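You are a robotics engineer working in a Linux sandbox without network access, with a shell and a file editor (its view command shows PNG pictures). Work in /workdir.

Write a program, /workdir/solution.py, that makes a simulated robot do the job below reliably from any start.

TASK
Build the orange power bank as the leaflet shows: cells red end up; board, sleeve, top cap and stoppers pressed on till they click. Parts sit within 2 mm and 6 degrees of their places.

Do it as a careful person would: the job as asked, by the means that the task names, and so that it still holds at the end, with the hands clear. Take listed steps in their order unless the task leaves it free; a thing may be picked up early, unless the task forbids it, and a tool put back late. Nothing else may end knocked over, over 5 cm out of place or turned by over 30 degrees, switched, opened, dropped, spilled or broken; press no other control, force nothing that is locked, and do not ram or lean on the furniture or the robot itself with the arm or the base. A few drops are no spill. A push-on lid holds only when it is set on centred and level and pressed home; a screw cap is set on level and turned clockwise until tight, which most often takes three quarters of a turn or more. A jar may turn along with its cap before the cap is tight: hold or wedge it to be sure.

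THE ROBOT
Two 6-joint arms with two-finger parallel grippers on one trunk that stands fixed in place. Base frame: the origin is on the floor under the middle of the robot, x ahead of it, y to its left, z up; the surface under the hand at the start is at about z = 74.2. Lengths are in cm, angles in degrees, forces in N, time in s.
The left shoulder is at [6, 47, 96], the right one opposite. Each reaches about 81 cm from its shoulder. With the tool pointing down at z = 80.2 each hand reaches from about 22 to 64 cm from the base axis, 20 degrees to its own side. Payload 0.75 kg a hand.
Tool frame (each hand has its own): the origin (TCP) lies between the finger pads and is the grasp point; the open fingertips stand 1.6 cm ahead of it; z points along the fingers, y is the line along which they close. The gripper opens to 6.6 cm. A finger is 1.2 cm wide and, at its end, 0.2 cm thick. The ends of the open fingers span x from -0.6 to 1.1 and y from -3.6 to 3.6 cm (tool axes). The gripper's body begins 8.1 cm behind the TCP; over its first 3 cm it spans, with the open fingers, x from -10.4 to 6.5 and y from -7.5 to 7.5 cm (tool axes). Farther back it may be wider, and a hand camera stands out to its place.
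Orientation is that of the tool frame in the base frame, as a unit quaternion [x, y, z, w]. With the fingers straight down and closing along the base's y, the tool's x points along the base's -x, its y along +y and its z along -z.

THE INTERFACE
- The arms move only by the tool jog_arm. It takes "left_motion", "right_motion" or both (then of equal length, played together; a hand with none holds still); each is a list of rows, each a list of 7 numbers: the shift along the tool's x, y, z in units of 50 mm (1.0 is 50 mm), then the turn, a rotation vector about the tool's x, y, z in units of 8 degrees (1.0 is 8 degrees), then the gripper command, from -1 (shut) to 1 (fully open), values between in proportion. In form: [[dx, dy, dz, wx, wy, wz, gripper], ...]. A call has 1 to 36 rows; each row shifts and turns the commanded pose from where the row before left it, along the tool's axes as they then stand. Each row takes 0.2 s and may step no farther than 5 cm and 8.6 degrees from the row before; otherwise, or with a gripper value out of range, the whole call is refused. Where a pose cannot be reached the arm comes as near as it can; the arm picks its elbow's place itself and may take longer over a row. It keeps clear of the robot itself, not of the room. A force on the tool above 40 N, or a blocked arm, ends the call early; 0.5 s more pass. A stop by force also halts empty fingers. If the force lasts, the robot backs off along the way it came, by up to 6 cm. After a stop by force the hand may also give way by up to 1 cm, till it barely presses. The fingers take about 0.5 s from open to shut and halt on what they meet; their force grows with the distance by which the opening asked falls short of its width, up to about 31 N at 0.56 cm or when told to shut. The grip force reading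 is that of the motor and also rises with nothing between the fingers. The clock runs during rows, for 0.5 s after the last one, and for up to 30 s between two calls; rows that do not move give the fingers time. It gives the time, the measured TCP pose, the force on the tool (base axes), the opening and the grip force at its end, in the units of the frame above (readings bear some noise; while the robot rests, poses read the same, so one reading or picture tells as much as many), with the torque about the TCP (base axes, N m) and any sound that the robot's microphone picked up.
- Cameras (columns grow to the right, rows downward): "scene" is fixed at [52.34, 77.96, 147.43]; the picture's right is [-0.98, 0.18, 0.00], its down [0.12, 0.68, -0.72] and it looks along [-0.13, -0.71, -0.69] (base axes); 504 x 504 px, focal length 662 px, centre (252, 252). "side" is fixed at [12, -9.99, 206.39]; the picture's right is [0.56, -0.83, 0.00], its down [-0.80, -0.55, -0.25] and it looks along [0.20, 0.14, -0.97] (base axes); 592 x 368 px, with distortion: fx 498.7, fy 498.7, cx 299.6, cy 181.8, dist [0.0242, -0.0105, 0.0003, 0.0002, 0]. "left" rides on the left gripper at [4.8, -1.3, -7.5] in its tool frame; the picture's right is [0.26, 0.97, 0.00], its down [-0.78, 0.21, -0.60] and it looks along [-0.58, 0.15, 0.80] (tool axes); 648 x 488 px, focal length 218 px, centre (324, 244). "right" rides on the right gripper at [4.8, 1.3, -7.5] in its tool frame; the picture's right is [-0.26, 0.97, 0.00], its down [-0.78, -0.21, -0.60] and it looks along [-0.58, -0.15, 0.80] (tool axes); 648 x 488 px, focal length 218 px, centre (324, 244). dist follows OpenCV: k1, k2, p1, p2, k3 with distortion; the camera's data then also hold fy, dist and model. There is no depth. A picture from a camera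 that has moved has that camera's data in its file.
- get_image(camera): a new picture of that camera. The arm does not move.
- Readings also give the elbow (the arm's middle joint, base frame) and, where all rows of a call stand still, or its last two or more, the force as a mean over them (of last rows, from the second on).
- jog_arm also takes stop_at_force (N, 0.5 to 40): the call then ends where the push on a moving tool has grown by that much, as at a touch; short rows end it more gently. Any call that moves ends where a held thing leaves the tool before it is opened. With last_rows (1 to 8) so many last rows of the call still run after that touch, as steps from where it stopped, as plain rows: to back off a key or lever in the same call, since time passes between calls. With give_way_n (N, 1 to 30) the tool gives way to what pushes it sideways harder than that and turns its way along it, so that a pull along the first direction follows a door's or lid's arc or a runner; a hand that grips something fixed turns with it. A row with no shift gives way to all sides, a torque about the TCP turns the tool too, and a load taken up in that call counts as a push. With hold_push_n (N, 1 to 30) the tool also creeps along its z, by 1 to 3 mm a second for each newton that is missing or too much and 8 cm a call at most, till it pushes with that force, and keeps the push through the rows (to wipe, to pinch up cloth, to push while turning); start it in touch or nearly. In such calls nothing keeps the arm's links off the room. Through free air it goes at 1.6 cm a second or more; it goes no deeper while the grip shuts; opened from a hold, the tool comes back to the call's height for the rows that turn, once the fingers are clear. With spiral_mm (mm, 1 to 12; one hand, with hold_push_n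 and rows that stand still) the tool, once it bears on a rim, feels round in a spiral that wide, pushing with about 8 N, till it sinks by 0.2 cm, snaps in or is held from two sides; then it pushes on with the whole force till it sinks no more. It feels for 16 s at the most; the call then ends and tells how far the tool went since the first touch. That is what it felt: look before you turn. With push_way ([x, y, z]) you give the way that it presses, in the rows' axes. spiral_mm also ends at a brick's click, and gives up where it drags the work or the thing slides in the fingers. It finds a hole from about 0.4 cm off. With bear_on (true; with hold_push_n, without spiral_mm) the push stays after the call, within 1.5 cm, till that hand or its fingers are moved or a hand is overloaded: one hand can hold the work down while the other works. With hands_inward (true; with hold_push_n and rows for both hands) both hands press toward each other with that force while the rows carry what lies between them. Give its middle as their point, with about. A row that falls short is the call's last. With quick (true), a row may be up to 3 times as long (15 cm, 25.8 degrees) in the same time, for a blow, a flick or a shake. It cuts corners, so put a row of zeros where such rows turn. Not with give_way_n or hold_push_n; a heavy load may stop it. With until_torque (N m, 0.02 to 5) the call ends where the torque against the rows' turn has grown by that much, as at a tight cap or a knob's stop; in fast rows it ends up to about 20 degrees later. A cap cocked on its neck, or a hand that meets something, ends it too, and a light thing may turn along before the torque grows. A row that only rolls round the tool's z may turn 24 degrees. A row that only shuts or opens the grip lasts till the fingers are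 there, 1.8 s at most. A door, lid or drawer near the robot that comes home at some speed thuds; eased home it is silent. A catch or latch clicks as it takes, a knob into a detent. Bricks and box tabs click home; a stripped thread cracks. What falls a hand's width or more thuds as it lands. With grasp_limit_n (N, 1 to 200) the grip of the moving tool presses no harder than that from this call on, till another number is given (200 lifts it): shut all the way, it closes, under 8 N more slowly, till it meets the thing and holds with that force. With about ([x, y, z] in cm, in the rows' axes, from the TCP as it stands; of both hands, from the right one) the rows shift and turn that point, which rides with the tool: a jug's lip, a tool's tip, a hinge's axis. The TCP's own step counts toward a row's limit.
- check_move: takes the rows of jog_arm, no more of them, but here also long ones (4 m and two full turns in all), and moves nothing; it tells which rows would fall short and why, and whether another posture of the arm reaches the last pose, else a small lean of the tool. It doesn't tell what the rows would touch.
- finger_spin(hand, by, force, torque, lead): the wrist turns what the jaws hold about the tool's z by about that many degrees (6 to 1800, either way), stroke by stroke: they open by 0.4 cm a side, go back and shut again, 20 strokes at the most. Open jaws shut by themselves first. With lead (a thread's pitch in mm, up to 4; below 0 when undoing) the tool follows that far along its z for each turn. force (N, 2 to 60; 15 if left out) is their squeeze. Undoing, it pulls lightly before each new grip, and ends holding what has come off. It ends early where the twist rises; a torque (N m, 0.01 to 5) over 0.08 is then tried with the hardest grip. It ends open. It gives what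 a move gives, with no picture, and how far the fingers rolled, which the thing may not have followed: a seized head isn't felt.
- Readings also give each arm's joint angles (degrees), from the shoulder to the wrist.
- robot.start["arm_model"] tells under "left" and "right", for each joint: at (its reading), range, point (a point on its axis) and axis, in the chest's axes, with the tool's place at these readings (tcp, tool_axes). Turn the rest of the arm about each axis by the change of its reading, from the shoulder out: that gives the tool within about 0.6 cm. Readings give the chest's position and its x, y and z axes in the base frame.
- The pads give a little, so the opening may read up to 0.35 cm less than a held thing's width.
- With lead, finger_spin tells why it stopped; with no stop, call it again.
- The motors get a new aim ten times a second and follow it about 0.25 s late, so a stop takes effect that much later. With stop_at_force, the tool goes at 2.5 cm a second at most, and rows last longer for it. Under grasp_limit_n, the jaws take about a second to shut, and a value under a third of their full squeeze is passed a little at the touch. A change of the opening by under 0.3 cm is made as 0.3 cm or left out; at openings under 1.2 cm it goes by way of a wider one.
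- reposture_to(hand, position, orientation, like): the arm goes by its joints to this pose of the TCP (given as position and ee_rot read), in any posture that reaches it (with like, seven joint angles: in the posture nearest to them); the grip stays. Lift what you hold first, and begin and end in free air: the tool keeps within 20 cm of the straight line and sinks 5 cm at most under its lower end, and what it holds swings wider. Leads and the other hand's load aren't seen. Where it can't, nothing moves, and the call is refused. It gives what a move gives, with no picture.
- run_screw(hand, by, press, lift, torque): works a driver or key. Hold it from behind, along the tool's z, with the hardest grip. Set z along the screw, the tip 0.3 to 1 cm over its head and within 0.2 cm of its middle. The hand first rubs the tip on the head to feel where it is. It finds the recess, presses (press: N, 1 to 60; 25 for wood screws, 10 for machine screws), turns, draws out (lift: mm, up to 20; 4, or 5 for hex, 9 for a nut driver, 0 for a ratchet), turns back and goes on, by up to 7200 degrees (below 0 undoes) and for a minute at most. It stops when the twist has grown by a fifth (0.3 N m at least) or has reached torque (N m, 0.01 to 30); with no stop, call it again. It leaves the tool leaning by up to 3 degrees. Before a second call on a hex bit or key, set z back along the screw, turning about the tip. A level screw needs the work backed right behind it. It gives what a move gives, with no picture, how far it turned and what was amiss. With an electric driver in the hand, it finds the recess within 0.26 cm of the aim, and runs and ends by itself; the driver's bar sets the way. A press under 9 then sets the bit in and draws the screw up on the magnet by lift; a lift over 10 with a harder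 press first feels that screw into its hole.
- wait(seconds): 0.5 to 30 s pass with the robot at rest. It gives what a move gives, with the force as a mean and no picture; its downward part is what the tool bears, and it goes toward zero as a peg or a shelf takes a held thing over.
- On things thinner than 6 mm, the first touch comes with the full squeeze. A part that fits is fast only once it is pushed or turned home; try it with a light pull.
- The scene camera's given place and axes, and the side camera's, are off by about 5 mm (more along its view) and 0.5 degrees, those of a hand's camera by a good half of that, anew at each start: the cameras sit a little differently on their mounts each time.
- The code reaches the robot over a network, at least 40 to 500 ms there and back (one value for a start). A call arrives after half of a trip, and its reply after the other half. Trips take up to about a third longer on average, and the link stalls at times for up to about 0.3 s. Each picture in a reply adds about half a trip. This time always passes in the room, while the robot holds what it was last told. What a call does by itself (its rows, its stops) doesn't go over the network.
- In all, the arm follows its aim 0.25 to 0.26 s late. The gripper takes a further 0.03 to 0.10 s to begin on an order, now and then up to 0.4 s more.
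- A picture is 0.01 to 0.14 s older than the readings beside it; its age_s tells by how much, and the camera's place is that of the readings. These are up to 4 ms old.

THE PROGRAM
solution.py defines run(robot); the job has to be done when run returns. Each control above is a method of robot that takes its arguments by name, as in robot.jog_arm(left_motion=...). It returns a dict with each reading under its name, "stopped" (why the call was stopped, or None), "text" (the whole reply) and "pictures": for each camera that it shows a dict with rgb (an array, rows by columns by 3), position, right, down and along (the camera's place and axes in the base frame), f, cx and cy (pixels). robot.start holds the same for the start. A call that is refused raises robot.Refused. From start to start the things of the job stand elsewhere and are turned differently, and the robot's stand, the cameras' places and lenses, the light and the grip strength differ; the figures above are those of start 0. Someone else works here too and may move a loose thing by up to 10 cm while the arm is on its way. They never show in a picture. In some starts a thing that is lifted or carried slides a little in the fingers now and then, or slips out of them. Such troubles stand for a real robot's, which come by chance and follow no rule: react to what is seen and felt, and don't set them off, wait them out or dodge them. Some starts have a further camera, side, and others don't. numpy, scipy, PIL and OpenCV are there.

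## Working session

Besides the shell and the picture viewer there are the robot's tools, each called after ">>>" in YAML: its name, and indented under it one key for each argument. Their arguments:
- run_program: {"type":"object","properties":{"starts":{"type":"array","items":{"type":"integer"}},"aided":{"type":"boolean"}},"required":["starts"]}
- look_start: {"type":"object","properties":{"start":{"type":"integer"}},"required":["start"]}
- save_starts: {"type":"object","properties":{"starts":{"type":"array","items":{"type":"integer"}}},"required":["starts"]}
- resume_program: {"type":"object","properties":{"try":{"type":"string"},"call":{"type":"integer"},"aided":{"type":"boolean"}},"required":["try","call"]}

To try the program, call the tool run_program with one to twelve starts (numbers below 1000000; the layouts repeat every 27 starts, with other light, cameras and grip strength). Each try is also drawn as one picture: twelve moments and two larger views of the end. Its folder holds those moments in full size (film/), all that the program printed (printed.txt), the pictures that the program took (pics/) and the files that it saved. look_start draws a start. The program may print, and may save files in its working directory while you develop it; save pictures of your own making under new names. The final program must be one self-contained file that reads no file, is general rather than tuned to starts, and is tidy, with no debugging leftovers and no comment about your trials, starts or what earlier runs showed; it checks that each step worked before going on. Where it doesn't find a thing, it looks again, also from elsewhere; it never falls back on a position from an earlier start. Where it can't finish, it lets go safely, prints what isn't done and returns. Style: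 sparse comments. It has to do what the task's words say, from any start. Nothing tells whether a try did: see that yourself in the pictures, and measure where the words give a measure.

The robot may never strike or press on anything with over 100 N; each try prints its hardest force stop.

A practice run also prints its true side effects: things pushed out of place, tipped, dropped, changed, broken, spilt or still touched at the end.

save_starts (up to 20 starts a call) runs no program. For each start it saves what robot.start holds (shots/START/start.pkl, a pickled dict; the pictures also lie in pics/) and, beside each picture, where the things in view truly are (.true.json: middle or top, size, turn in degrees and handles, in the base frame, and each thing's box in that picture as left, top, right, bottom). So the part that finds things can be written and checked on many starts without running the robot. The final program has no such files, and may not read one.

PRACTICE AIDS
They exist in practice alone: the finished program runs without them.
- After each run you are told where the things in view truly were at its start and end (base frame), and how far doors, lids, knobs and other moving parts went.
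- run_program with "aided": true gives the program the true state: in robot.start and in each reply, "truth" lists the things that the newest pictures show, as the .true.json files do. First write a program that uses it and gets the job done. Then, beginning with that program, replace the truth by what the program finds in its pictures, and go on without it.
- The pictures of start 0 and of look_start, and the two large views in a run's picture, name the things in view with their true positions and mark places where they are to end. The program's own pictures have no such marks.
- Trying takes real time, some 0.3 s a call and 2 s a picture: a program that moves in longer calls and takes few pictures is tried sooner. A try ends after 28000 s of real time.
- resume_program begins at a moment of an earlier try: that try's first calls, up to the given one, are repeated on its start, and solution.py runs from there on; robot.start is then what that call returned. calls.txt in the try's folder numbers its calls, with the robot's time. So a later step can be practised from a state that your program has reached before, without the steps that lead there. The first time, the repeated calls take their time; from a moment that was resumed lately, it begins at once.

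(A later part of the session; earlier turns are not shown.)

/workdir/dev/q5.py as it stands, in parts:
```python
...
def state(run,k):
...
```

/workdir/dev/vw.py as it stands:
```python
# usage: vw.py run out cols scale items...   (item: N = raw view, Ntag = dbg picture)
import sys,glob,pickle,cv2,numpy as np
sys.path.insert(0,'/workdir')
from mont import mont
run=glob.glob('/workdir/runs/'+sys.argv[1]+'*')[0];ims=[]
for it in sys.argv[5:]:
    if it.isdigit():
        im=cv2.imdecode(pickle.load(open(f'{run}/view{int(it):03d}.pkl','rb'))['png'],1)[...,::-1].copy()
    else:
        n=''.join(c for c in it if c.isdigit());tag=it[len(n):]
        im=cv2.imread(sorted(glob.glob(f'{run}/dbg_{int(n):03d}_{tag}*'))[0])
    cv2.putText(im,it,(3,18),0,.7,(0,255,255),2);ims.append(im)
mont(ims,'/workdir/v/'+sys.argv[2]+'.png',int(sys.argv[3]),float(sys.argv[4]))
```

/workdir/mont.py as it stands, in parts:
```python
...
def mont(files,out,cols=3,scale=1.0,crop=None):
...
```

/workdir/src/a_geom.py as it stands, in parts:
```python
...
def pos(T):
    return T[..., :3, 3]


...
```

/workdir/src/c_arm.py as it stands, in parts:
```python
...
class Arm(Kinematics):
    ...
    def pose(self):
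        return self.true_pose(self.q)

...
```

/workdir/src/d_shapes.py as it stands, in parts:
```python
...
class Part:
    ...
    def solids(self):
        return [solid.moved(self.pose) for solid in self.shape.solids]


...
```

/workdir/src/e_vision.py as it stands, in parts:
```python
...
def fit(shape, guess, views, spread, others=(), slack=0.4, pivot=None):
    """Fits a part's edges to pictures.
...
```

>>> run_program:
  starts: [118,122,129,109]
  aided: true

```text
start 118: the program crashed; ended at 606 s after 284 calls; force stops 0; side effects: none; picture: runs/030_start118/film.png
truly, at the start (base frame, cm): cell carrier middle [57.5, 22.6, 75.4], turned -103.0 degrees; lithium cell middle [55.7, 38.5, 77.4], turned 106.0 degrees; lithium cell middle [50.0, 24.3, 77.4], turned 100.0 degrees; lithium cell middle [52.4, 7.4, 77.4], turned 28.0 degrees; lithium cell middle [36.6, 27.4, 77.4], turned 137.0 degrees; lithium cell middle [33.8, 34.8, 77.4], turned -128.0 degrees; lithium cell middle [33.8, 11.6, 77.4], turned 8.0 degrees; contact frame middle [45.1, 3.8, 74.8], turned 167.0 degrees; charger board middle [40.1, 12.7, 75.0], turned -1.0 degrees; case sleeve middle [27.5, -4.8, 76.8], turned 166.0 degrees; top cap middle [27.4, 20.7, 74.7], turned 68.0 degrees; dust stopper middle [50.3, 40.0, 74.8], turned 61.0 degrees; dust stopper middle [46.7, 12.7, 74.8], turned -36.0 degrees; upper cover middle [28.5, -14.0, 74.7], turned -90.0 degrees; back shell middle [45.5, -14.5, 75.1], turned -90.0 degrees; flex cable middle [40.0, -24.0, 74.8], turned -90.0 degrees
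truly, at the end (base frame, cm): cell carrier middle [57.9, 22.3, 75.4], turned -101.0 degrees; lithium cell middle [58.9, 22.1, 77.9], turned 99.0 degrees; lithium cell middle [56.8, 22.5, 77.9], turned 129.0 degrees; lithium cell middle [47.8, 16.3, 75.1], turned 67.0 degrees; lithium cell middle [57.2, 24.7, 77.9], turned -106.0 degrees; lithium cell middle [58.6, 19.9, 77.9], turned -80.0 degrees; lithium cell middle [56.4, 20.3, 77.9], turned -45.0 degrees; contact frame middle [45.1, 3.8, 74.8], turned 167.0 degrees; charger board middle [40.1, 12.7, 75.0], turned -1.0 degrees; case sleeve middle [27.5, -4.8, 76.8], turned 166.0 degrees; top cap middle [27.4, 20.7, 74.7], turned 68.0 degrees; dust stopper middle [50.3, 40.0, 74.8], turned 61.0 degrees; dust stopper middle [48.4, 11.7, 74.7], turned 37.0 degrees; back shell middle [45.5, -14.5, 75.1], turned -90.0 degrees; upper cover middle [28.5, -14.0, 74.7], turned -90.0 degrees; leaflet middle [74.2, 21.1, 87.3], turned -88.0 degrees
END calls 284 t 605.7 cpu 130
Traceback (most recent call last):
  File "solution.py", line 2245, in run
    try: _run(PX)
         ~~~~^^^^
  File "solution.py", line 2231, in run
    builder.do(step)
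    ~~~~~~~~~~^^^^^^
  File "solution.py", line 2208, in do
    self.recover()
    ~~~~~~~~~~~~^^
  File "solution.py", line 2186, in recover
    table.update(views, hand.held)
    ~~~~~~~~~~~~^^^^^^^^^^^^^^^^^^
  File "solution.py", line 1823, in update
    self.find(shape, views)
    ~~~~~~~~~^^^^^^^^^^^^^^
  File "solution.py", line 1780, in find
    result = self.examine(shape, poses, views)
  File "solution.py", line 1761, in examine
    result = locate(shape, poses, shifts, 0.15, near, [0.3, 0.3, 0.15, tilt, tilt, 0.1], self.solids(),
  File "solution.py", line 846, in locate
    starts = [shift(*shifts[scores[k].argmax()]) @ guesses[k] for k in np.argsort(-scores.max(1))[:tries]]
                                                                                   ~~~~~~~~~~^^^
numpy.exceptions.AxisError: axis 1 is out of bounds for array of dimension 1

start 122: the program ran to its end; ended at 956 s after 416 calls; force stops 0; side effects: bk cell2 is still touched; picture: runs/030_start122/film.png
truly, at the start (base frame, cm): cell carrier middle [42.8, 19.0, 75.4], turned -141.0 degrees; lithium cell middle [53.8, 30.0, 77.4], turned 82.0 degrees; lithium cell middle [54.1, 35.4, 77.4], turned 140.0 degrees; lithium cell middle [56.7, 12.2, 77.4], turned 180.0 degrees; lithium cell middle [31.9, 32.3, 77.4], turned 50.0 degrees; lithium cell middle [31.2, 37.4, 77.4], turned 164.0 degrees; lithium cell middle [36.1, 27.9, 77.4], turned -104.0 degrees; contact frame middle [53.5, 19.2, 74.8], turned 39.0 degrees; charger board middle [31.3, 16.0, 75.7], turned 41.0 degrees; case sleeve middle [44.1, 7.7, 76.8], turned -84.0 degrees; top cap middle [53.5, 45.5, 74.7], turned 95.0 degrees; dust stopper middle [26.1, 33.3, 74.8], turned 60.0 degrees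; dust stopper middle [28.8, 5.8, 74.8], turned -98.0 degrees; upper cover middle [28.5, -9.0, 74.7], turned -90.0 degrees; back shell middle [45.5, -9.5, 75.1], turned -90.0 degrees; flex cable middle [40.0, -19.0, 74.8], turned -90.0 degrees
truly, at the end (base frame, cm): cell carrier middle [43.3, 18.8, 75.4], turned -137.0 degrees; lithium cell middle [40.9, 18.1, 77.9], turned -59.0 degrees; lithium cell middle [44.0, 18.0, 77.9], turned 51.0 degrees; lithium cell middle [43.2, 2.0, 87.7], turned 178.0 degrees; lithium cell middle [44.2, 21.1, 77.9], turned 144.0 degrees; lithium cell middle [42.4, 16.5, 77.9], turned 55.0 degrees; lithium cell middle [42.5, 19.6, 77.9], turned -105.0 degrees; contact frame middle [53.5, 19.2, 74.8], turned 39.0 degrees; charger board middle [31.3, 16.0, 75.7], turned 41.0 degrees; case sleeve middle [39.7, 2.3, 76.8], turned -119.0 degrees; top cap middle [53.5, 45.5, 74.7], turned 95.0 degrees; dust stopper middle [26.1, 33.3, 74.8], turned 60.0 degrees; dust stopper middle [28.8, 5.8, 74.8], turned -98.0 degrees; back shell middle [45.5, -9.5, 75.1], turned -90.0 degrees; upper cover middle [28.5, -9.0, 74.7], turned -90.0 degrees; flex cable middle [40.0, -19.0, 74.8], turned -90.0 degrees
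too many failures
END calls 416 t 955.0 cpu 228

start 129: the program ran to its end; ended at 1596 s after 719 calls; force stops 0; side effects: none; picture: runs/030_start129/film.png
truly, at the start (base frame, cm): cell carrier middle [47.1, 6.2, 75.4], turned -58.0 degrees; lithium cell middle [43.7, 37.9, 77.4], turned 88.0 degrees; lithium cell middle [47.0, 29.5, 77.4], turned -50.0 degrees; lithium cell middle [46.4, -6.2, 77.4], turned -138.0 degrees; lithium cell middle [38.0, 30.0, 77.4], turned -34.0 degrees; lithium cell middle [37.1, 21.8, 77.4], turned 162.0 degrees; lithium cell middle [26.7, 34.5, 77.4], turned 6.0 degrees; contact frame middle [37.4, -3.1, 74.8], turned 174.0 degrees; charger board middle [57.4, 4.0, 75.0], turned -17.0 degrees; case sleeve middle [55.8, 34.7, 76.8], turned -77.0 degrees; top cap middle [26.9, 22.2, 74.7], turned 91.0 degrees; dust stopper middle [36.9, 5.1, 74.8], turned -152.0 degrees; dust stopper middle [58.8, -2.0, 74.7], turned 0.0 degrees; upper cover middle [28.5, -14.0, 74.7], turned -90.0 degrees; back shell middle [45.5, -14.5, 75.1], turned -90.0 degrees; flex cable middle [40.0, -24.0, 74.8], turned -90.0 degrees
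truly, at the end (base frame, cm): cell carrier middle [41.0, 14.1, 75.4], turned -31.0 degrees; lithium cell middle [40.4, 13.1, 77.9], turned 54.0 degrees; lithium cell middle [42.3, 12.0, 77.9], turned -56.0 degrees; lithium cell middle [41.5, 15.0, 77.9], turned -41.0 degrees; lithium cell middle [39.7, 16.2, 77.9], turned 60.0 degrees; lithium cell middle [38.5, 14.3, 77.9], turned 4.0 degrees; contact frame middle [41.0, 14.1, 81.3], turned 149.0 degrees; charger board middle [41.0, 14.1, 82.5], turned -32.0 degrees; case sleeve middle [41.0, 14.1, 79.1], turned 149.0 degrees; top cap middle [45.8, 16.2, 76.8], turned 119.0 degrees; dust stopper middle [33.6, 1.4, 74.8], turned -46.0 degrees; dust stopper middle [58.8, -2.0, 74.7], turned 0.0 degrees; back shell middle [45.5, -14.5, 75.1], turned -90.0 degrees; leaflet middle [76.7, 15.0, 87.3], turned -94.0 degrees; upper cover middle [28.5, -14.0, 74.7], turned -90.0 degrees; speaker box middle [28.5, -37.0, 75.2], turned -90.0 degrees
too many failures
END calls 719 t 1595.2 cpu 641

start 109: the program ran to its end; ended at 1238 s after 580 calls; force stops 0; side effects: none; picture: runs/030_start109/film.png
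truly, at the start (base frame, cm): cell carrier middle [39.0, 13.7, 75.4], turned 165.0 degrees; lithium cell middle [49.5, 37.7, 77.4], turned 157.0 degrees; lithium cell middle [50.2, 27.3, 77.4], turned 17.0 degrees; lithium cell middle [49.1, 5.8, 77.4], turned -83.0 degrees; lithium cell middle [41.7, 41.7, 77.4], turned -75.0 degrees; lithium cell middle [34.4, 39.4, 77.4], turned 136.0 degrees; lithium cell middle [36.8, 7.4, 77.4], turned -94.0 degrees; contact frame middle [43.5, -3.8, 74.8], turned 92.0 degrees; charger board middle [30.0, -5.9, 75.0], turned -165.0 degrees; case sleeve middle [53.8, 14.1, 76.8], turned -70.0 degrees; top cap middle [26.7, 6.1, 74.7], turned 161.0 degrees; dust stopper middle [37.7, 33.1, 74.8], turned 150.0 degrees; dust stopper middle [53.4, 5.8, 74.8], turned 57.0 degrees; upper cover middle [28.5, -14.0, 74.7], turned -90.0 degrees; back shell middle [45.5, -14.5, 75.1], turned -90.0 degrees; flex cable middle [40.0, -24.0, 74.8], turned -90.0 degrees
truly, at the end (base frame, cm): cell carrier middle [39.2, 13.4, 75.4], turned 163.0 degrees; lithium cell middle [38.9, 12.4, 77.9], turned 150.0 degrees; lithium cell middle [41.0, 11.7, 77.9], turned 24.0 degrees; lithium cell middle [41.6, 13.8, 77.9], turned 167.0 degrees; lithium cell middle [37.4, 15.1, 77.9], turned 79.0 degrees; lithium cell middle [36.8, 13.1, 77.9], turned 130.0 degrees; charger board middle [39.2, 13.4, 82.5], turned 163.0 degrees; case sleeve middle [39.2, 13.4, 79.1], turned -17.0 degrees; top cap middle [39.2, 13.4, 83.4], turned 163.0 degrees; dust stopper middle [38.3, 26.8, 74.8], turned 180.0 degrees; dust stopper middle [41.1, 12.8, 84.0], turned -18.0 degrees; speaker box middle [28.5, -37.0, 75.2], turned -90.0 degrees; camera window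 middle [28.0, -31.0, 75.1], turned -90.0 degrees; leaflet middle [73.3, 16.5, 87.3], turned -82.0 degrees; lower cover middle [28.5, -24.0, 74.7], turned -90.0 degrees; flex cable middle [40.0, -24.0, 74.8], turned -90.0 degrees
too many failures
END calls 580 t 1238.2 cpu 385
```

```bash
cd /workdir && cat > sm <<'EOF'
#!/bin/bash
# summary of a run: sm 030
for d in runs/$1*; do echo "--- $d"; grep -nE "==|!!|FUMBLE|TEXT" $d/log.txt | grep -vE "heard: snap$" | sed -E 's/; the commanded pose.*//; s/\s+/ /g' | awk -v all=${2:-0} '{l[NR]=$0} END{for(i=1;i<=NR;i++){bad=0; for(j=i-1;j<=i+1;j++) if(l[j]~/!!|FUMBLE|TEXT/) bad=1; if(bad||all||l[i]~/restage/) print substr(l[i],1,130)}}'; done
EOF
chmod +x sm; ./sm 030
```

```text
--- runs/030_start109
36:== cell 1 0.8 [48.97 37.75 74.2 ] lean 0 1.8 0.0
43:~~ FUMBLE cell [38.28 12.6 81.23] stack [38.44 13.68 74.2 ]
44:!! cell 1 fumbled
65:== cell 2 1.4 [49.69 27.36 74.19] lean 0 1.8 0.0
130:== cell 6 4.6 [33.76 39.49 74.2 ] lean 0 1.8 0.0
134: TEXT stopped in row 5 (left hand): the held thing left the tool
135:!! cell 6 the cell did not come up with the hand
145:== cell 6 4.6 [33.85 39.39 74.18] lean 0 1.8 0.0
164:== contact frame 5.1 [43.06 -3.92 74.2 ] lean 18 4.7 0.0
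169:~~ FUMBLE frame [40.95 8.51 83.32] stack [38.54 13.59 74.2 ]
170:!! contact frame fumbled
199:== contact frame 4.9 [36.23 6.87 74.19] lean 18 4.7 0.0
213:== board 2.8 [29.49 -6.01 74.24] lean 6 4.7 0.0
218:~~ FUMBLE board [33.16 1.19 81.64] stack [38.54 13.61 74.2 ]
219:!! board fumbled
242:== board 2.9 [35.83 0.05 74.21] lean 6 4.7 0.0
259:== restage sleeve left 46.3 [57.41 15.6 76.82] -> [27.42 23.88 76.8 ] [0. 1. 0.] lean 32 skew 20
302:== stopper 1 4.8 [52.96 5.74 74.18] lean 12 1.0 0.0
307:~~ FUMBLE stopper [40.32 13.17 85.79] stack [38.68 13.49 74.2 ]
308:!! stopper 1 fumbled
328:== stopper 1 3.0 [40.3 13.39 83.94] lean 0 1.8 0.0
345:== restage stopper left 20.2 [37.18 33.19 74.23] -> [32.6 27.65 74.2 ] [0. 0. 1.] lean 8 skew 30
350:~~ FUMBLE stopper [36.31 32.31 78.52] stack [38.72 13.45 74.2 ]
351:!! stopper 2 fumbled
380:!! stopper 2 the stopper cannot be reached
406:!! stopper 2 the stopper cannot be reached
435:!! stopper 2 the stopper cannot be reached
464:!! stopper 2 the stopper cannot be reached
--- runs/030_start118
95:== cell 5 5.3 [51.54 6.45 74.19] lean 18 1.8 0.0
100:~~ FUMBLE cell [54.08 17.36 87.94] stack [57.06 21.7 74.2 ]
101: TEXT heard: thud
102:!! cell 5 fumbled
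130:== cell 5 5.3 [33.23 34.14 74.2 ] lean 18 1.8 0.0
157:== cell 5 9.4 [54.14 17.32 74.17] lean 0 1.8 0.0
167:!! cell 5 the cell is not seen in the fingers
181:!! cell 5 the cell is not where it was
--- runs/030_start122
51:== cell 2 1.6 [52.78 30.24 74.2 ] lean 0 1.8 0.0
56:~~ FUMBLE cell [50.76 27.75 82.97] stack [42.08 19. 74.2 ]
57:!! cell 2 fumbled
92:== cell 2 1.6 [53.05 35.69 74.2 ] lean 0 1.8 0.0
97:~~ FUMBLE cell [38.26 17.31 86.28] stack [42.08 19. 74.2 ]
98:!! cell 2 fumbled
113:== cell 2 1.6 [50.64 27.66 74.27] lean 0 1.8 0.0
128:== cell 3 1.7 [30.93 32.5 74.2 ] lean 0 1.8 0.0
133:~~ FUMBLE cell [30.88 32.44 81.85] stack [42.12 18.98 74.2 ]
134:!! cell 3 fumbled
148:== cell 3 1.7 [30.81 32.47 74.24] lean 0 1.8 0.0
163:== cell 4 2.0 [30.22 37.56 74.2 ] lean 0 1.8 0.0
170:~~ FUMBLE cell [44.01 16.92 80.99] stack [42.21 18.88 74.2 ]
171:!! cell 4 fumbled
184:== cell 4 3.0 [55.74 12.37 74.19] lean 12 1.8 0.0
188:!! cell 4 the fingers missed the cell
200:== cell 4 3.4 [55.74 12.39 74.25] lean 12 1.8 0.0
205:~~ FUMBLE cell [44.76 16.12 84.8 ] stack [42.21 18.88 74.2 ]
206:!! cell 4 fumbled
240:== restage cell left 12.9 [38.17 17.57 75.39] -> [53.3 36.95 74.2 ] [0. 0. 1.] lean 37 skew 0
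263:== restage cell left 44.9 [44.01 17.06 75.3 ] -> [52.46 40.09 75.1 ] [0. 1. 0.] lean 12 skew -20
272:== restage cell left 12.7 [52.46 40.2 75.12] -> [53.3 36.95 74.2 ] [0. 0. 1.] lean 36 skew 0
299:== restage cell left 49.9 [51.12 9.85 75.3 ] -> [52.46 40.09 75.1 ] [0. 1. 0.] lean 6 skew 30
301:!! cell 6 the cell is not where it was
314:== restage cell left 43.9 [50.16 4.91 75.36] -> [52.46 40.09 75.1 ] [0. 1. 0.] lean 6 skew 10
322:!! cell 6 the cell cannot be put down
337:!! cell 6 the cell cannot be put down
350:!! cell 6 the cell cannot be put down
--- runs/030_start129
46:== restage carrier left 3.7 [47.43 6.86 74.2 ] -> [40.85 14.9 74.2 ] [0. 0. 1.] lean 6 skew 0
55:== cell 1 0.8 [38. 30.61 74.2 ] lean 0 1.8 0.0
62:~~ FUMBLE cell [40.75 13.79 81.14] stack [40.82 14.95 74.2 ]
63:!! cell 1 fumbled
88:== cell 1 0.9 [37.2 22.34 74.19] lean 0 1.8 0.0
92: TEXT stopped in row 5 (left hand): the held thing left the tool
93:!! cell 1 the cell did not come up with the hand
131:== cell 1 0.9 [37.28 22.29 74.24] lean 0 1.8 0.0
138:~~ FUMBLE cell [40.63 13.8 83.05] stack [40.83 15. 74.2 ]
139:!! cell 1 fumbled
199:== cell 1 0.8 [43.57 38.6 74.2 ] lean 0 1.8 0.0
244:== cell 4 4.5 [46.93 -5.64 74.2 ] lean 24 1.8 0.0
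249:~~ FUMBLE cell [47.91 4.96 83.21] stack [41.02 14.85 74.2 ]
250:!! cell 4 fumbled
281:== restage cell left 34.2 [32.9 9.2 75.29] -> [31.85 31.15 75.1 ] [0. 1. 0.] lean 12 skew 0
285:!! cell 4 the fingers missed the cell
297:== restage cell left 15.7 [40.19 20.3 75.3 ] -> [33.35 29.9 74.2 ] [0. 0. 1.] lean 30 skew 0
320:== restage cell left 12.8 [47.72 4.91 75.25] -> [33.35 29.9 74.2 ] [0. 0. 1.] lean 36 skew 0
347:== restage cell left 34.9 [32.83 9.12 75.31] -> [31.85 31.15 75.1 ] [0. 1. 0.] lean 6 skew 0
355:== restage cell left 11.3 [31.79 31.12 75.11] -> [33.35 29.9 74.2 ] [0. 0. 1.] lean 36 skew 0
383:== contact frame 3.6 [37.84 -2.64 74.22] lean 6 4.7 0.0
390:~~ FUMBLE frame [41.58 15.01 83.17] stack [41.13 14.69 74.2 ]
391:!! contact frame fumbled
446:== contact frame 3.0 [41.49 15.03 81.31] lean 0 4.7 0.0
460:== restage board left 10.8 [57.81 4.74 74.18] -> [33.35 29.9 74.2 ] [0. 0. 1.] lean 24 skew 0
468:== board 2.5 [34.03 29.7 74.21] lean 6 4.7 0.0
473:~~ FUMBLE board [39.08 11.42 87.77] stack [41.13 14.74 74.2 ]
474:!! board fumbled
499:== board 3.6 [37.27 0.49 74.31] lean 6 4.7 0.0
516:== restage sleeve left 18.2 [59.98 36.6 76.81] -> [30.35 34.4 74.2 ] [0. 0. 1.] lean 32 skew 0
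524:== sleeve 3.6 [29.6 33.95 74.28] lean 0 5.2 0.0
530:~~ FUMBLE sleeve [42.89 13.93 90.19] stack [41.11 14.66 74.2 ]
531:!! sleeve fumbled
539:== restage sleeve left 46.5 [49.63 23.36 76.91] -> [31.48 30.2 76.8 ] [0. 1. 0.] lean 37 skew -10
547:== restage sleeve left 14.6 [31.51 30.3 76.88] -> [30.35 34.4 74.2 ] [0. 0. 1.] lean 45 skew 0
572:== top cap 6.0 [26.96 22.55 74.21] lean 0 5.2 0.0
577:~~ FUMBLE cap [45.03 21.6 86.79] stack [41.2 14.67 74.2 ]
578: TEXT heard: thud
579:!! top cap fumbled
626:!! top cap the cap cannot be reached
651:!! top cap the cap cannot be reached
677:!! top cap the cap cannot be reached
```

```bash
cd /workdir && sed -n 345,382p runs/030_start109/log.txt | grep -v "there?" | sed -E 's/ bias.*//' | cut -c1-130; sed -n 100,184p runs/030_start118/log.txt | grep -v "there?" | sed -E 's/ bias.*//' | cut -c1-130 | awk '/hint/{ if ($(NF-1)<0.4) next} {print}'
```

```text
== restage stopper left 20.2 [37.18 33.19 74.23] -> [32.6  27.65 74.2 ] [0. 0. 1.] lean 8 skew 30
  see stopper #119 [ 0.01  0.01 -0.  ] [0.1 0.1 1.4] 0.75 50
  grip [0.07 0.04 0.05] [ 0.34 -0.32  0.27] 1.85 28.0
 [ 0.35  0.2  -0.03  0.18  0.19  0.18]]
  put (array([32.6 , 27.65, 74.2 ]), array([0., 0., 1.]))
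~~ FUMBLE stopper [36.31 32.31 78.52] stack [38.72 13.45 74.2 ]
!!  stopper 2 fumbled
   at call 498
     hint stopper [36.84 31.86 74.6 ] [-0.01 -0.    1.  ] 0.04 138
     hint stopper [19.91 31.95 75.25] [-0.02  1.    0.04] 0.55 44
     hint stopper [19.65 26.04 74.72] [-1.    0.04 -0.07] 0.69 30
     hint stopper [21.03 14.32 74.45] [-0.99 -0.16  0.04] 0.34 77
     hint stopper [37.88 27.13 74.75] [-1.    0.   -0.02] 0.67 90
     hint stopper [19.64  3.18 75.14] [-0.01  1.    0.02] 0.85 14
     hint stopper [23.57 40.02 74.8 ] [-0.02 -0.06  1.  ] 0.52 125
     hint stopper [23.61 38.19 74.84] [-0.    0.01  1.  ] 0.57 120
     hint stopper [36.61 14.51 84.  ] [-0.02 -0.19  0.98] 0.74 15
     hint stopper [40.68 29.57 76.22] [-1.   -0.03  0.05] 0.42 122
     hint stopper [39.55 34.5  76.55] [ 0.06 -0.02  1.  ] 0.41 151
     hint stopper [40.39 34.42 76.34] [-0.99  0.03  0.12] 0.34 130
     hint stopper [40.76 34.68 76.24] [-0.99 -0.05  0.1 ] 0.38 112
     hint stopper [39.56 34.5  76.57] [ 0.09 -0.02  1.  ] 0.41 161
     hint stopper [40.55 34.45 76.47] [ 0.15 -0.02 -0.99] 0.37 104
     hint stopper [37.61 26.9  75.26] [-0.85  0.47 -0.24] 0.49 81
     hint stopper [37.92 26.82 75.28] [-0.88  0.46  0.11] 0.62 74
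     hint stopper [37.9  26.72 74.87] [-0.94  0.24 -0.25] 0.55 90
     hint stopper [37.96 26.81 75.11] [-0.67  0.51  0.54] 0.51 89
     hint stopper [37.57 27.07 75.33] [-0.44  0.84 -0.33] 0.39 84
     hint stopper [37.69 26.83 75.33] [ 0.86  0.08 -0.51] 0.69 94
     hint stopper [37.97 26.87 74.34] [-1.   -0.01 -0.03] 0.66 125
  inspect139730450465104 stopper #128 [ 0.29  0.03 -0.99] [ -2.  147.7  -5.8] 0.66 125
  inspect139730450465360 stopper #128 [ 0.29  0.03 -0.99] [ -2.  147.7  -5.8] 0.66 125
  inspect139730450465232 stopper #128 [ 0.29  0.03 -0.99] [ -2.  147.7  -5.8] 0.66 125
  inspect139730450470224 stopper #128 [ 0.29  0.03 -0.99] [ -2.  147.7  -5.8] 0.66 125
!!  stopper 2 the stopper cannot be reached
   at call 518
~~ FUMBLE cell [54.08 17.36 87.94] stack [57.06 21.7  74.2 ]
   TEXT heard: thud
!!  cell 5 fumbled
   at call 155
     hint cell [54.15 17.33 77.42] [ 0. -0.  1.] 0.73 343
     hint cell [54.15 17.33 77.42] [-0. -0.  1.] 0.73 343
     hint cell [54.15 17.33 77.42] [-0. -0.  1.] 0.73 343
     hint cell [54.16 17.33 77.58] [ 0.01  0.   -1.  ] 0.57 229
     hint cell [53.7  17.75 77.45] [-0.18 -0.01  0.98] 0.40 341
     hint cell [54.23 17.36 77.57] [-0.03 -0.02 -1.  ] 0.49 227
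     hint cell [54.73 17.64 77.56] [-0.19 -0.09  0.98] 0.51 322
     hint cell [54.15 17.28 77.61] [-0.03  0.   -1.  ] 0.48 228
== cell 5 5.3 [33.23 34.14 74.2 ] lean 18 1.8 0.0
  see cell #50 [0.01 0.06 0.03] [ 0.3  0.1 -0. ] 0.75 109
  grip [ 0.05 -0.03  0.02] [ 0.79 -0.    0.58] 1.69 33.3
 [-0.33  0.35  0.25  0.06 -0.1  -0.28]]
  held cell #51 [-0.07  0.15  0.19] [-0.4  0.7  0. ] 0.73 73
  held cell #52 [ 0.05 -0.02 -0.08] [-0.3  0.4  0. ] 0.74 75
  stack stack #52 [ 0.01 -0.    0.  ] [-0.  -0.  -0.1] 0.57 344
  above [ 0.03 -0.02 -0.07]
  enter [-0.01 -0.04 -0.1 ] [-12.5   5.7   0.6]
  lower [-0.04 -0.02  0.47] [ 1.3 -0.7  3.7]
  held cell #53 [-0.01  0.04 -0.06] [1.4 1.1 0. ] 0.61 41
  seen [-0.09  0.07  0.41  1.46  1.26  0.13]
  stack stack #54 [ 0.04 -0.06  0.01] [-0.  -0.1  1.3] 0.63 421
  placed cell #54 [-0.12  0.11  0.2 ] [0.4 0.6 0.7] 0.68 74
   push 6 [-10.6   4.3   8.5] [ 0.01  0.04 -0.02] 0.46 False
   push 12 [-5.5  2.9 15. ] [ 0.    0.05 -0.05] 0.43 False
  pushed 0.30 [ 3.7 -2.1 -2.8] False
  stack stack #55 [-0.02  0.03  0.  ] [-0.   0.   0.2] 0.61 381
  placed cell #55 [0.02 0.03 0.  ] [ 0.1 -0.1 -0.2] 0.74 68
   push 6 [-3.8  3.1  5.1] [-0.09  0.08 -0.02] 0.47 False
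   push 12 [11.2 -5.4 13.4] [-0.01  0.05 -0.08] 0.42 False
   push 18 [-9.   5.9 17. ] [-0.1   0.1  -0.07] 0.43 False
   push 24 [ 8.8 -5.3 25.1] [-0.06  0.11 -0.1 ] 0.39 False
   push 27 [ 8.4 -4.5 27.9] [-0.04  0.1  -0.12] 0.38 False
  pushed 0.34 [ 0.8  0.4 -1.2] False
  stack stack #56 [ 0.09 -0.06  0.01] [-0. -0. -0.] 0.61 386
  placed cell #56 [0.04 0.04 0.1 ] [ 0.4 -0.2  0.5] 0.73 69
== cell 5 9.4 [54.14 17.32 74.17] lean 0 1.8 0.0
  see cell #57 [-0.02 -0.    0.01] [0.1 0.2 0. ] 0.61 86
  grip [ 0.02 -0.05  0.14] [0.18 0.15 0.01] 1.69 33.0
 [ 0.01  0.8  -0.36  0.07 -0.13 -0.18]]
  held cell #58 [-0.01  0.08  0.02] [0.7 0.7 0. ] 0.63 64
  held cell #59 [ 0.02 -0.01  0.04] [-0.4 -0.   0. ] 0.77 64
  stack stack #59 [-0.01  0.01  0.01] [0.1 0.  0. ] 0.68 408
  above [ 1.09 -0.33  2.18]
  enter [ 1.08 -0.35  2.7 ] [-7.9  5.8 18.8]
  held cell #60 [-0.03 -0.   -0.02] [ 0.   0.9 -0. ] 0.07 65
!!  cell 5 the cell is not seen in the fingers
   at call 254
  held cell #61 [-0.01 -0.01 -0.01] [ 0.1  0.5 -0. ] 0.04 67
  put (array([42.95, 17.15, 74.2 ]), array([0., 0., 1.]))
  held cell #66 [ 0.02 -0.04 -0.07] [-1.  -0.9 -0. ] 0.08 65
  see cell #67 [ 1.5  -0.56 -0.  ] [-0.1  0.  -0. ] 0.18 89
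!!  cell 5 the cell is not where it was
   at call 274
```

```bash
cd /workdir && python - <<'EOF'
import glob,cv2,sys
sys.path.insert(0,'.')
from mont import mont
mont([cv2.imread(f) for f in sorted(glob.glob('runs/030_start109/dbg_128_insp*'))],'v/a.png',4,0.6)
EOF
cat dev/vis.py; tail -12 runs/030_start109/log.txt | grep -E "hint|insp" | cut -c1-130 | tail -3
```

```text
import os; os.environ['OPENBLAS_NUM_THREADS']='1'
import sys; sys.path[:0]=['/workdir/src','/workdir/dev','/workdir']
from e_vision import *
from mont import *
import pickle,time
np.set_printoptions(precision=2,suppress=True,linewidth=170)
def oldviews(run,cal):
    import meas
    L,C=meas.views(run,cal);K=Kinematics(pickle.load(open(f'runs/{cal}/start.pkl','rb')),'left');K.set_errors(pickle.load(open(f'runs/{cal}/kba.pkl','rb'))[0][:18])
    V=[]
    for l,c in zip(L,C):
        K.q=K.readings_for(c@inv(K.mount));K.opening=l['read']['left_opening'];V.append(View(K,l['pic']))
    return V,L
def draw(view,items,others=(),size=600,centre=None,r=None,gam=.7,text=''):
    im=(255*(view.rgb[...,::-1]/255.)**gam).astype(np.uint8)
    if r is None:
        sh,T=items[0];px=view.project(apply(T,sh.samples[:,0]));centre=(px.max(0)+px.min(0))/2;r=min(np.ptp(px,axis=0).max()*.62+4,330)
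    s=size/(2*r);M=np.array([[s,0,size/2-centre[0]*s],[0,s,size/2-centre[1]*s]])
    o=cv2.warpAffine(im,M,(size,size),flags=cv2.INTER_CUBIC)
    for sh,T in items:
        P,A,cue,_=edges_in_sight(sh,T,view,others)
        if len(P)<1: continue
        P=apply(T,P);n,off,pl=measure_edges(view,P,A@T[:3,:3].T,cue,2)
        for p,e,w in zip(view.project(P),off,pl):
            c=M@[*p,1];cv2.circle(o,(int(c[0]*8),int(c[1]*8)),12,(0,255,0) if w>0 and abs(e)<.7 else (0,255,255) if w>0 else (0,0,255),-1,cv2.LINE_AA,3)
    cv2.putText(o,text,(3,16),0,.55,(255,0,255),2)
    return o
def tr_pose(t,shape):
    yaw=t['yaw']*DEG;R=turn(2,yaw)@turn(0,t['tilt']*DEG)
    return make_pose(t['centre'],R[:3,:3])@shift(*-shape.middle)
NAMES={'cell carrier':CARRIER,'lithium cell':CELL,'contact frame':FRAME,'charger board':BOARD,'case sleeve':SLEEVE,'top cap':CAP,'dust stopper':STOPPER}
  inspect139730450470224 stopper #152 [-0.01  0.    0.03] [ 1.7 -1.2  1.1] 0.78 178
  inspect139730450465488 stopper #152 [-0.01  0.    0.03] [ 1.7 -1.2  1.1] 0.78 178
  inspect139730450467408 stopper #152 [-0.01  0.    0.03] [ 1.7 -1.2  1.1] 0.78 178
```

View /workdir/v/a.png

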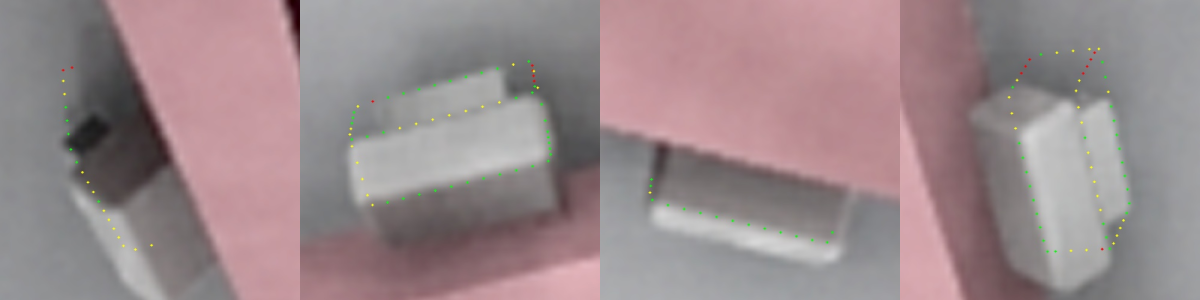

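```bash
cd /workdir && sed -n 184,340p runs/030_start122/log.txt | grep -vE "there\?|^ \[|at call|above|enter|lower|seen|push|stack stack" | sed -E 's/ bias.*//' | cut -c1-130 | awk '/hint/{ if ($(NF-1)<0.5) next} {print}'
```

```text
== cell 4 3.0 [55.74 12.37 74.19] lean 12 1.8 0.0
  see cell #67 [0.03 0.01 0.01] [0.1 0.1 0. ] 0.84 102
  grip [ 0.33 -0.23  0.6 ] [-0.08  0.69  0.02] 3.78 0.1
!!  cell 4 the fingers missed the cell
     hint cell [55.75 12.39 77.5 ] [-0.  0.  1.] 0.76 396
== cell 4 3.4 [55.74 12.39 74.25] lean 12 1.8 0.0
  see cell #72 [ 0.05  0.   -0.  ] [ 0.1 -0.1 -0. ] 0.79 104
  grip [ 0.02  0.08 -0.01] [ 0.1  -0.07  0.02] 1.7 32.7
  held cell #73 [-0.01 -0.03 -0.  ] [-0.4  0.5 -0.1] 0.83 73
~~ FUMBLE cell [44.76 16.12 84.8 ] stack [42.21 18.88 74.2 ]
!!  cell 4 fumbled
     hint cell [48.52 11.8  75.29] [ 0.  1. -0.] 0.73 198
     hint cell [46.95 15.34 75.27] [-0.  1.  0.] 0.76 171
== restage cell left 12.9 [38.17 17.57 75.39] -> [53.3  36.95 74.2 ] [0. 0. 1.] lean 37 skew 0
  see cell #79 [-0.07 -0.07 -0.03] [-0.5  0.5 -0.1] 0.82 104
  grip [ 0.01 -0.05 -0.02] [-0.24  0.07  0.12] 1.7 32.8
  held cell #80 [-0.02  0.03 -0.04] [-0.2  0.2  0.3] 0.70 58
  put (array([53.3 , 36.95, 74.2 ]), array([0., 0., 1.]))
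  held cell #81 [-0.   -0.01 -0.02] [0.2 0.  0. ] 0.69 56
  see cell #82 [0.07 0.   0.01] [ 0.1  0.1 -0. ] 0.78 103
== cell 4 1.7 [53.28 36.87 74.21] lean 0 1.8 0.0
  see cell #83 [0.02 0.05 0.01] [-0.1 -0.1 -0. ] 0.81 84
  grip [-0.03  0.06 -0.04] [-0.11  0.1   0.16] 1.67 32.7
  held cell #84 [-0.02 -0.   -0.02] [-0.2 -0.1 -0. ] 0.91 58
  held cell #85 [-0.   -0.02  0.01] [-0.3 -0.1 -0. ] 0.63 56
  held cell #86 [-0.03  0.04  0.  ] [0.5 0.9 0. ] 0.80 43
  placed cell #87 [-0.01  0.04  0.  ] [ 0.5  1.2 -0.1] 0.75 71
#### done 5 call 297 t 693.4
== restage cell left 44.9 [44.01 17.06 75.3 ] -> [52.46 40.09 75.1 ] [0. 1. 0.] lean 12 skew -20
  see cell #88 [ 0.57  0.41 -0.  ] [0.  0.1 2.2] 0.72 74
  see cell #89 [ 0.04 -0.02 -0.  ] [0.1 0.1 0.1] 0.77 79
  grip [ 0.1  -0.06  0.08] [ 0.12  0.02 -0.04] 1.7 32.8
  held cell #90 [-0.01  0.03 -0.12] [1.6 1.1 0. ] 0.69 57
  put (array([52.46, 40.09, 75.1 ]), array([0., 1., 0.]))
  held cell #91 [ 0.   -0.01 -0.03] [-0.5 -0.1 -0.1] 0.68 57
  see cell #92 [0.16 0.1  0.02] [ 0.1  0.1 -0. ] 0.80 82
== restage cell left 12.7 [52.46 40.2  75.12] -> [53.3  36.95 74.2 ] [0. 0. 1.] lean 36 skew 0
  see cell #93 [-0.11  0.3   0.06] [-0.  -0.   0.3] 0.74 101
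  grip [ 0.13 -0.08  0.09] [-0.34 -0.31  0.29] 1.7 33.1
  held cell #94 [-0.02 -0.07  0.09] [0.5 0.1 0.3] 0.81 59
  put (array([53.3 , 36.95, 74.2 ]), array([0., 0., 1.]))
  held cell #95 [-0.03  0.05  0.15] [-0.1 -0.2  0. ] 0.68 56
  see cell #96 [ 0.02 -0.04  0.01] [ 0.1  0.2 -0. ] 0.79 104
== cell 5 4.5 [53.39 36.91 74.21] lean 6 1.8 0.0
  see cell #97 [0.04 0.02 0.01] [-0.1 -0.1 -0. ] 0.81 93
  grip [ 0.04 -0.    0.07] [-0.15  0.42  0.21] 1.7 33.1
  held cell #98 [-0.03  0.03 -0.03] [ 0.3 -0.   0.1] 0.88 73
  held cell #99 [ 0. -0. -0.] [-0.2 -0.  -0. ] 0.85 71
  held cell #100 [-0.15  0.04  0.06] [ 0.6  2.3 -0.1] 0.79 59
  placed cell #101 [-0.3   0.03  0.4 ] [ 0.8  2.1 -0.8] 0.79 78
  placed cell #102 [-0.05 -0.05  0.  ] [-0.4  0.6 -0.3] 0.81 70
#### done 6 call 375 t 841.7
== restage cell left 49.9 [51.12  9.85 75.3 ] -> [52.46 40.09 75.1 ] [0. 1. 0.] lean 6 skew 30
  see cell #103 [-0.1 -0.4  0. ] [-0.  0. 15.] 0.00 68
!!  cell 6 the cell is not where it was
     hint sleeve [40.76  4.03 77.02] [0.01 1.   0.01] 0.75 289
     hint cell [47.42  6.67 75.38] [-0.02  1.    0.01] 0.76 333
== restage cell left 43.9 [50.16  4.91 75.36] -> [52.46 40.09 75.1 ] [0. 1. 0.] lean 6 skew 10
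  see cell #108 [-0.03 -0.01 -0.01] [0.1 0.1 1. ] 0.80 99
  grip [0.08 0.01 0.05] [0.32 0.35 0.08] 1.7 32.6
  held cell #109 [-0.03  0.01 -0.01] [-0.4 -0.8  0.9] 0.74 84
  put False
  put False
  put False
!!  cell 6 the cell cannot be put down
  held cell #110 [-0.  0.  0.] [-0.   0.  -0.1] 0.74 83
     hint sleeve [38.75  2.44 76.86] [-0.  1.  0.] 0.89 185
  put False
  put False
  put False
!!  cell 6 the cell cannot be put down
  held cell #115 [ 0.04  0.   -0.1 ] [ 1.4  0.1 -0. ] 0.78 88
```

```bash
cd /workdir && python dev/vw.py 030_start122 a 4 0.5 76 79 88 89 98 103 105 108
```

```text
(no output)
```

View /workdir/v/a.png

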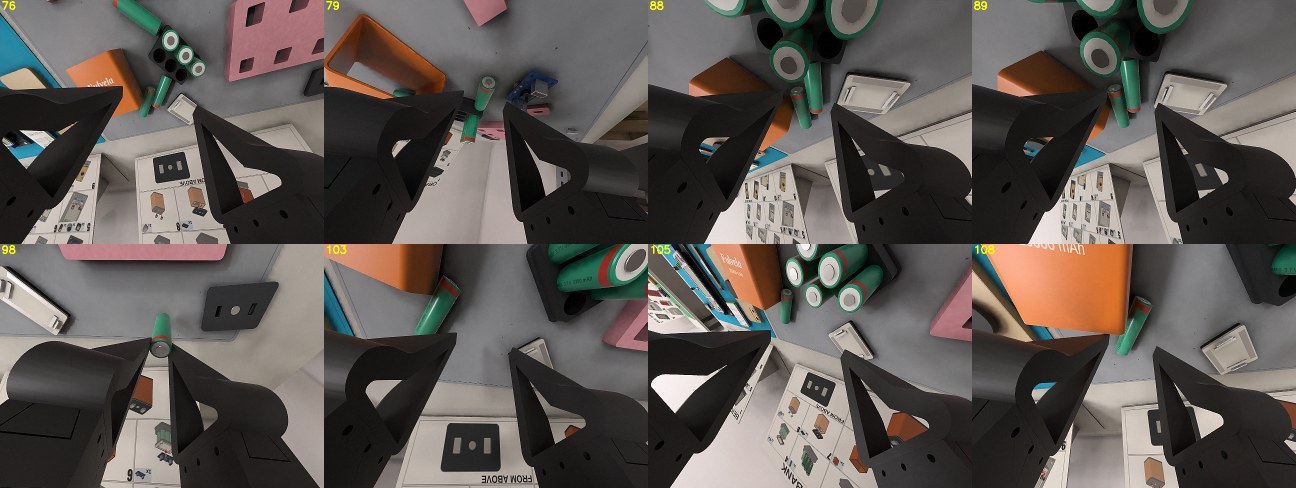

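```bash
cd /workdir && cat > dev/q8.py <<'EOF'
from q5 import *
import vis
from mont import mont
run=sys.argv[1];name=sys.argv[2];ims=[]
for k in map(int,sys.argv[3:]):
    H,tb=state(run,k);p=[p for p in tb.parts if p.shape.name==name]
    if not p: continue
    r=fit(p[0].shape,p[0].pose,[H.view],[.3,.3,.05,.01,.01,.05],tb.solids(p[0]),.3);print(k,pos(p[0].middle),'%.2f %d'%r[1:3],pos(H.pose))
EOF
python dev/q8.py 030_start122 sleeve 76 79 80 83 85 87 88 89 90 91 93 95 97 99 100 101 102 103
```

```text
76 [43.2   7.87 76.81] 0.94 72 [43.92 16.19 88.29]
79 [43.2   7.87 76.81] 0.94 60 [32.28 11.26 79.81]
80 [43.2   7.87 76.81] 0.93 49 [33.75 13.1  78.84]
83 [43.2   7.87 76.81] 0.00 0 [53.82 36.85 85.37]
85 [43.2   7.87 76.81] 0.98 38 [44.58 16.02 85.03]
87 [43.2   7.87 76.81] 0.95 57 [43.24 17.55 86.35]
88 [43.2   7.87 76.81] 0.94 53 [46.31 15.68 80.37]
89 [43.2   7.87 76.81] 0.93 47 [46.98 15.98 80.32]
90 [43.2   7.87 76.81] 0.01 34 [47.5  15.13 79.06]
91 [43.2   7.87 76.81] 0.00 0 [53.38 36.63 78.57]
93 [43.2   7.87 76.81] 0.00 0 [54.84 31.89 79.34]
95 [43.2   7.87 76.81] 0.11 75 [52.72 37.9  82.4 ]
97 [43.2   7.87 76.81] 0.00 0 [53.3  36.95 85.33]
99 [43.2   7.87 76.81] 0.03 67 [45.49 14.95 85.02]
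100 [43.2   7.87 76.81] 0.04 69 [41.82 16.51 82.96]
101 [43.2   7.87 76.81] 0.03 95 [41.31 16.53 87.45]
102 [43.2   7.87 76.81] 0.03 92 [42.16 16.48 86.65]
103 [43.2   7.87 76.81] 0.03 34 [49.56 11.84 80.22]
```

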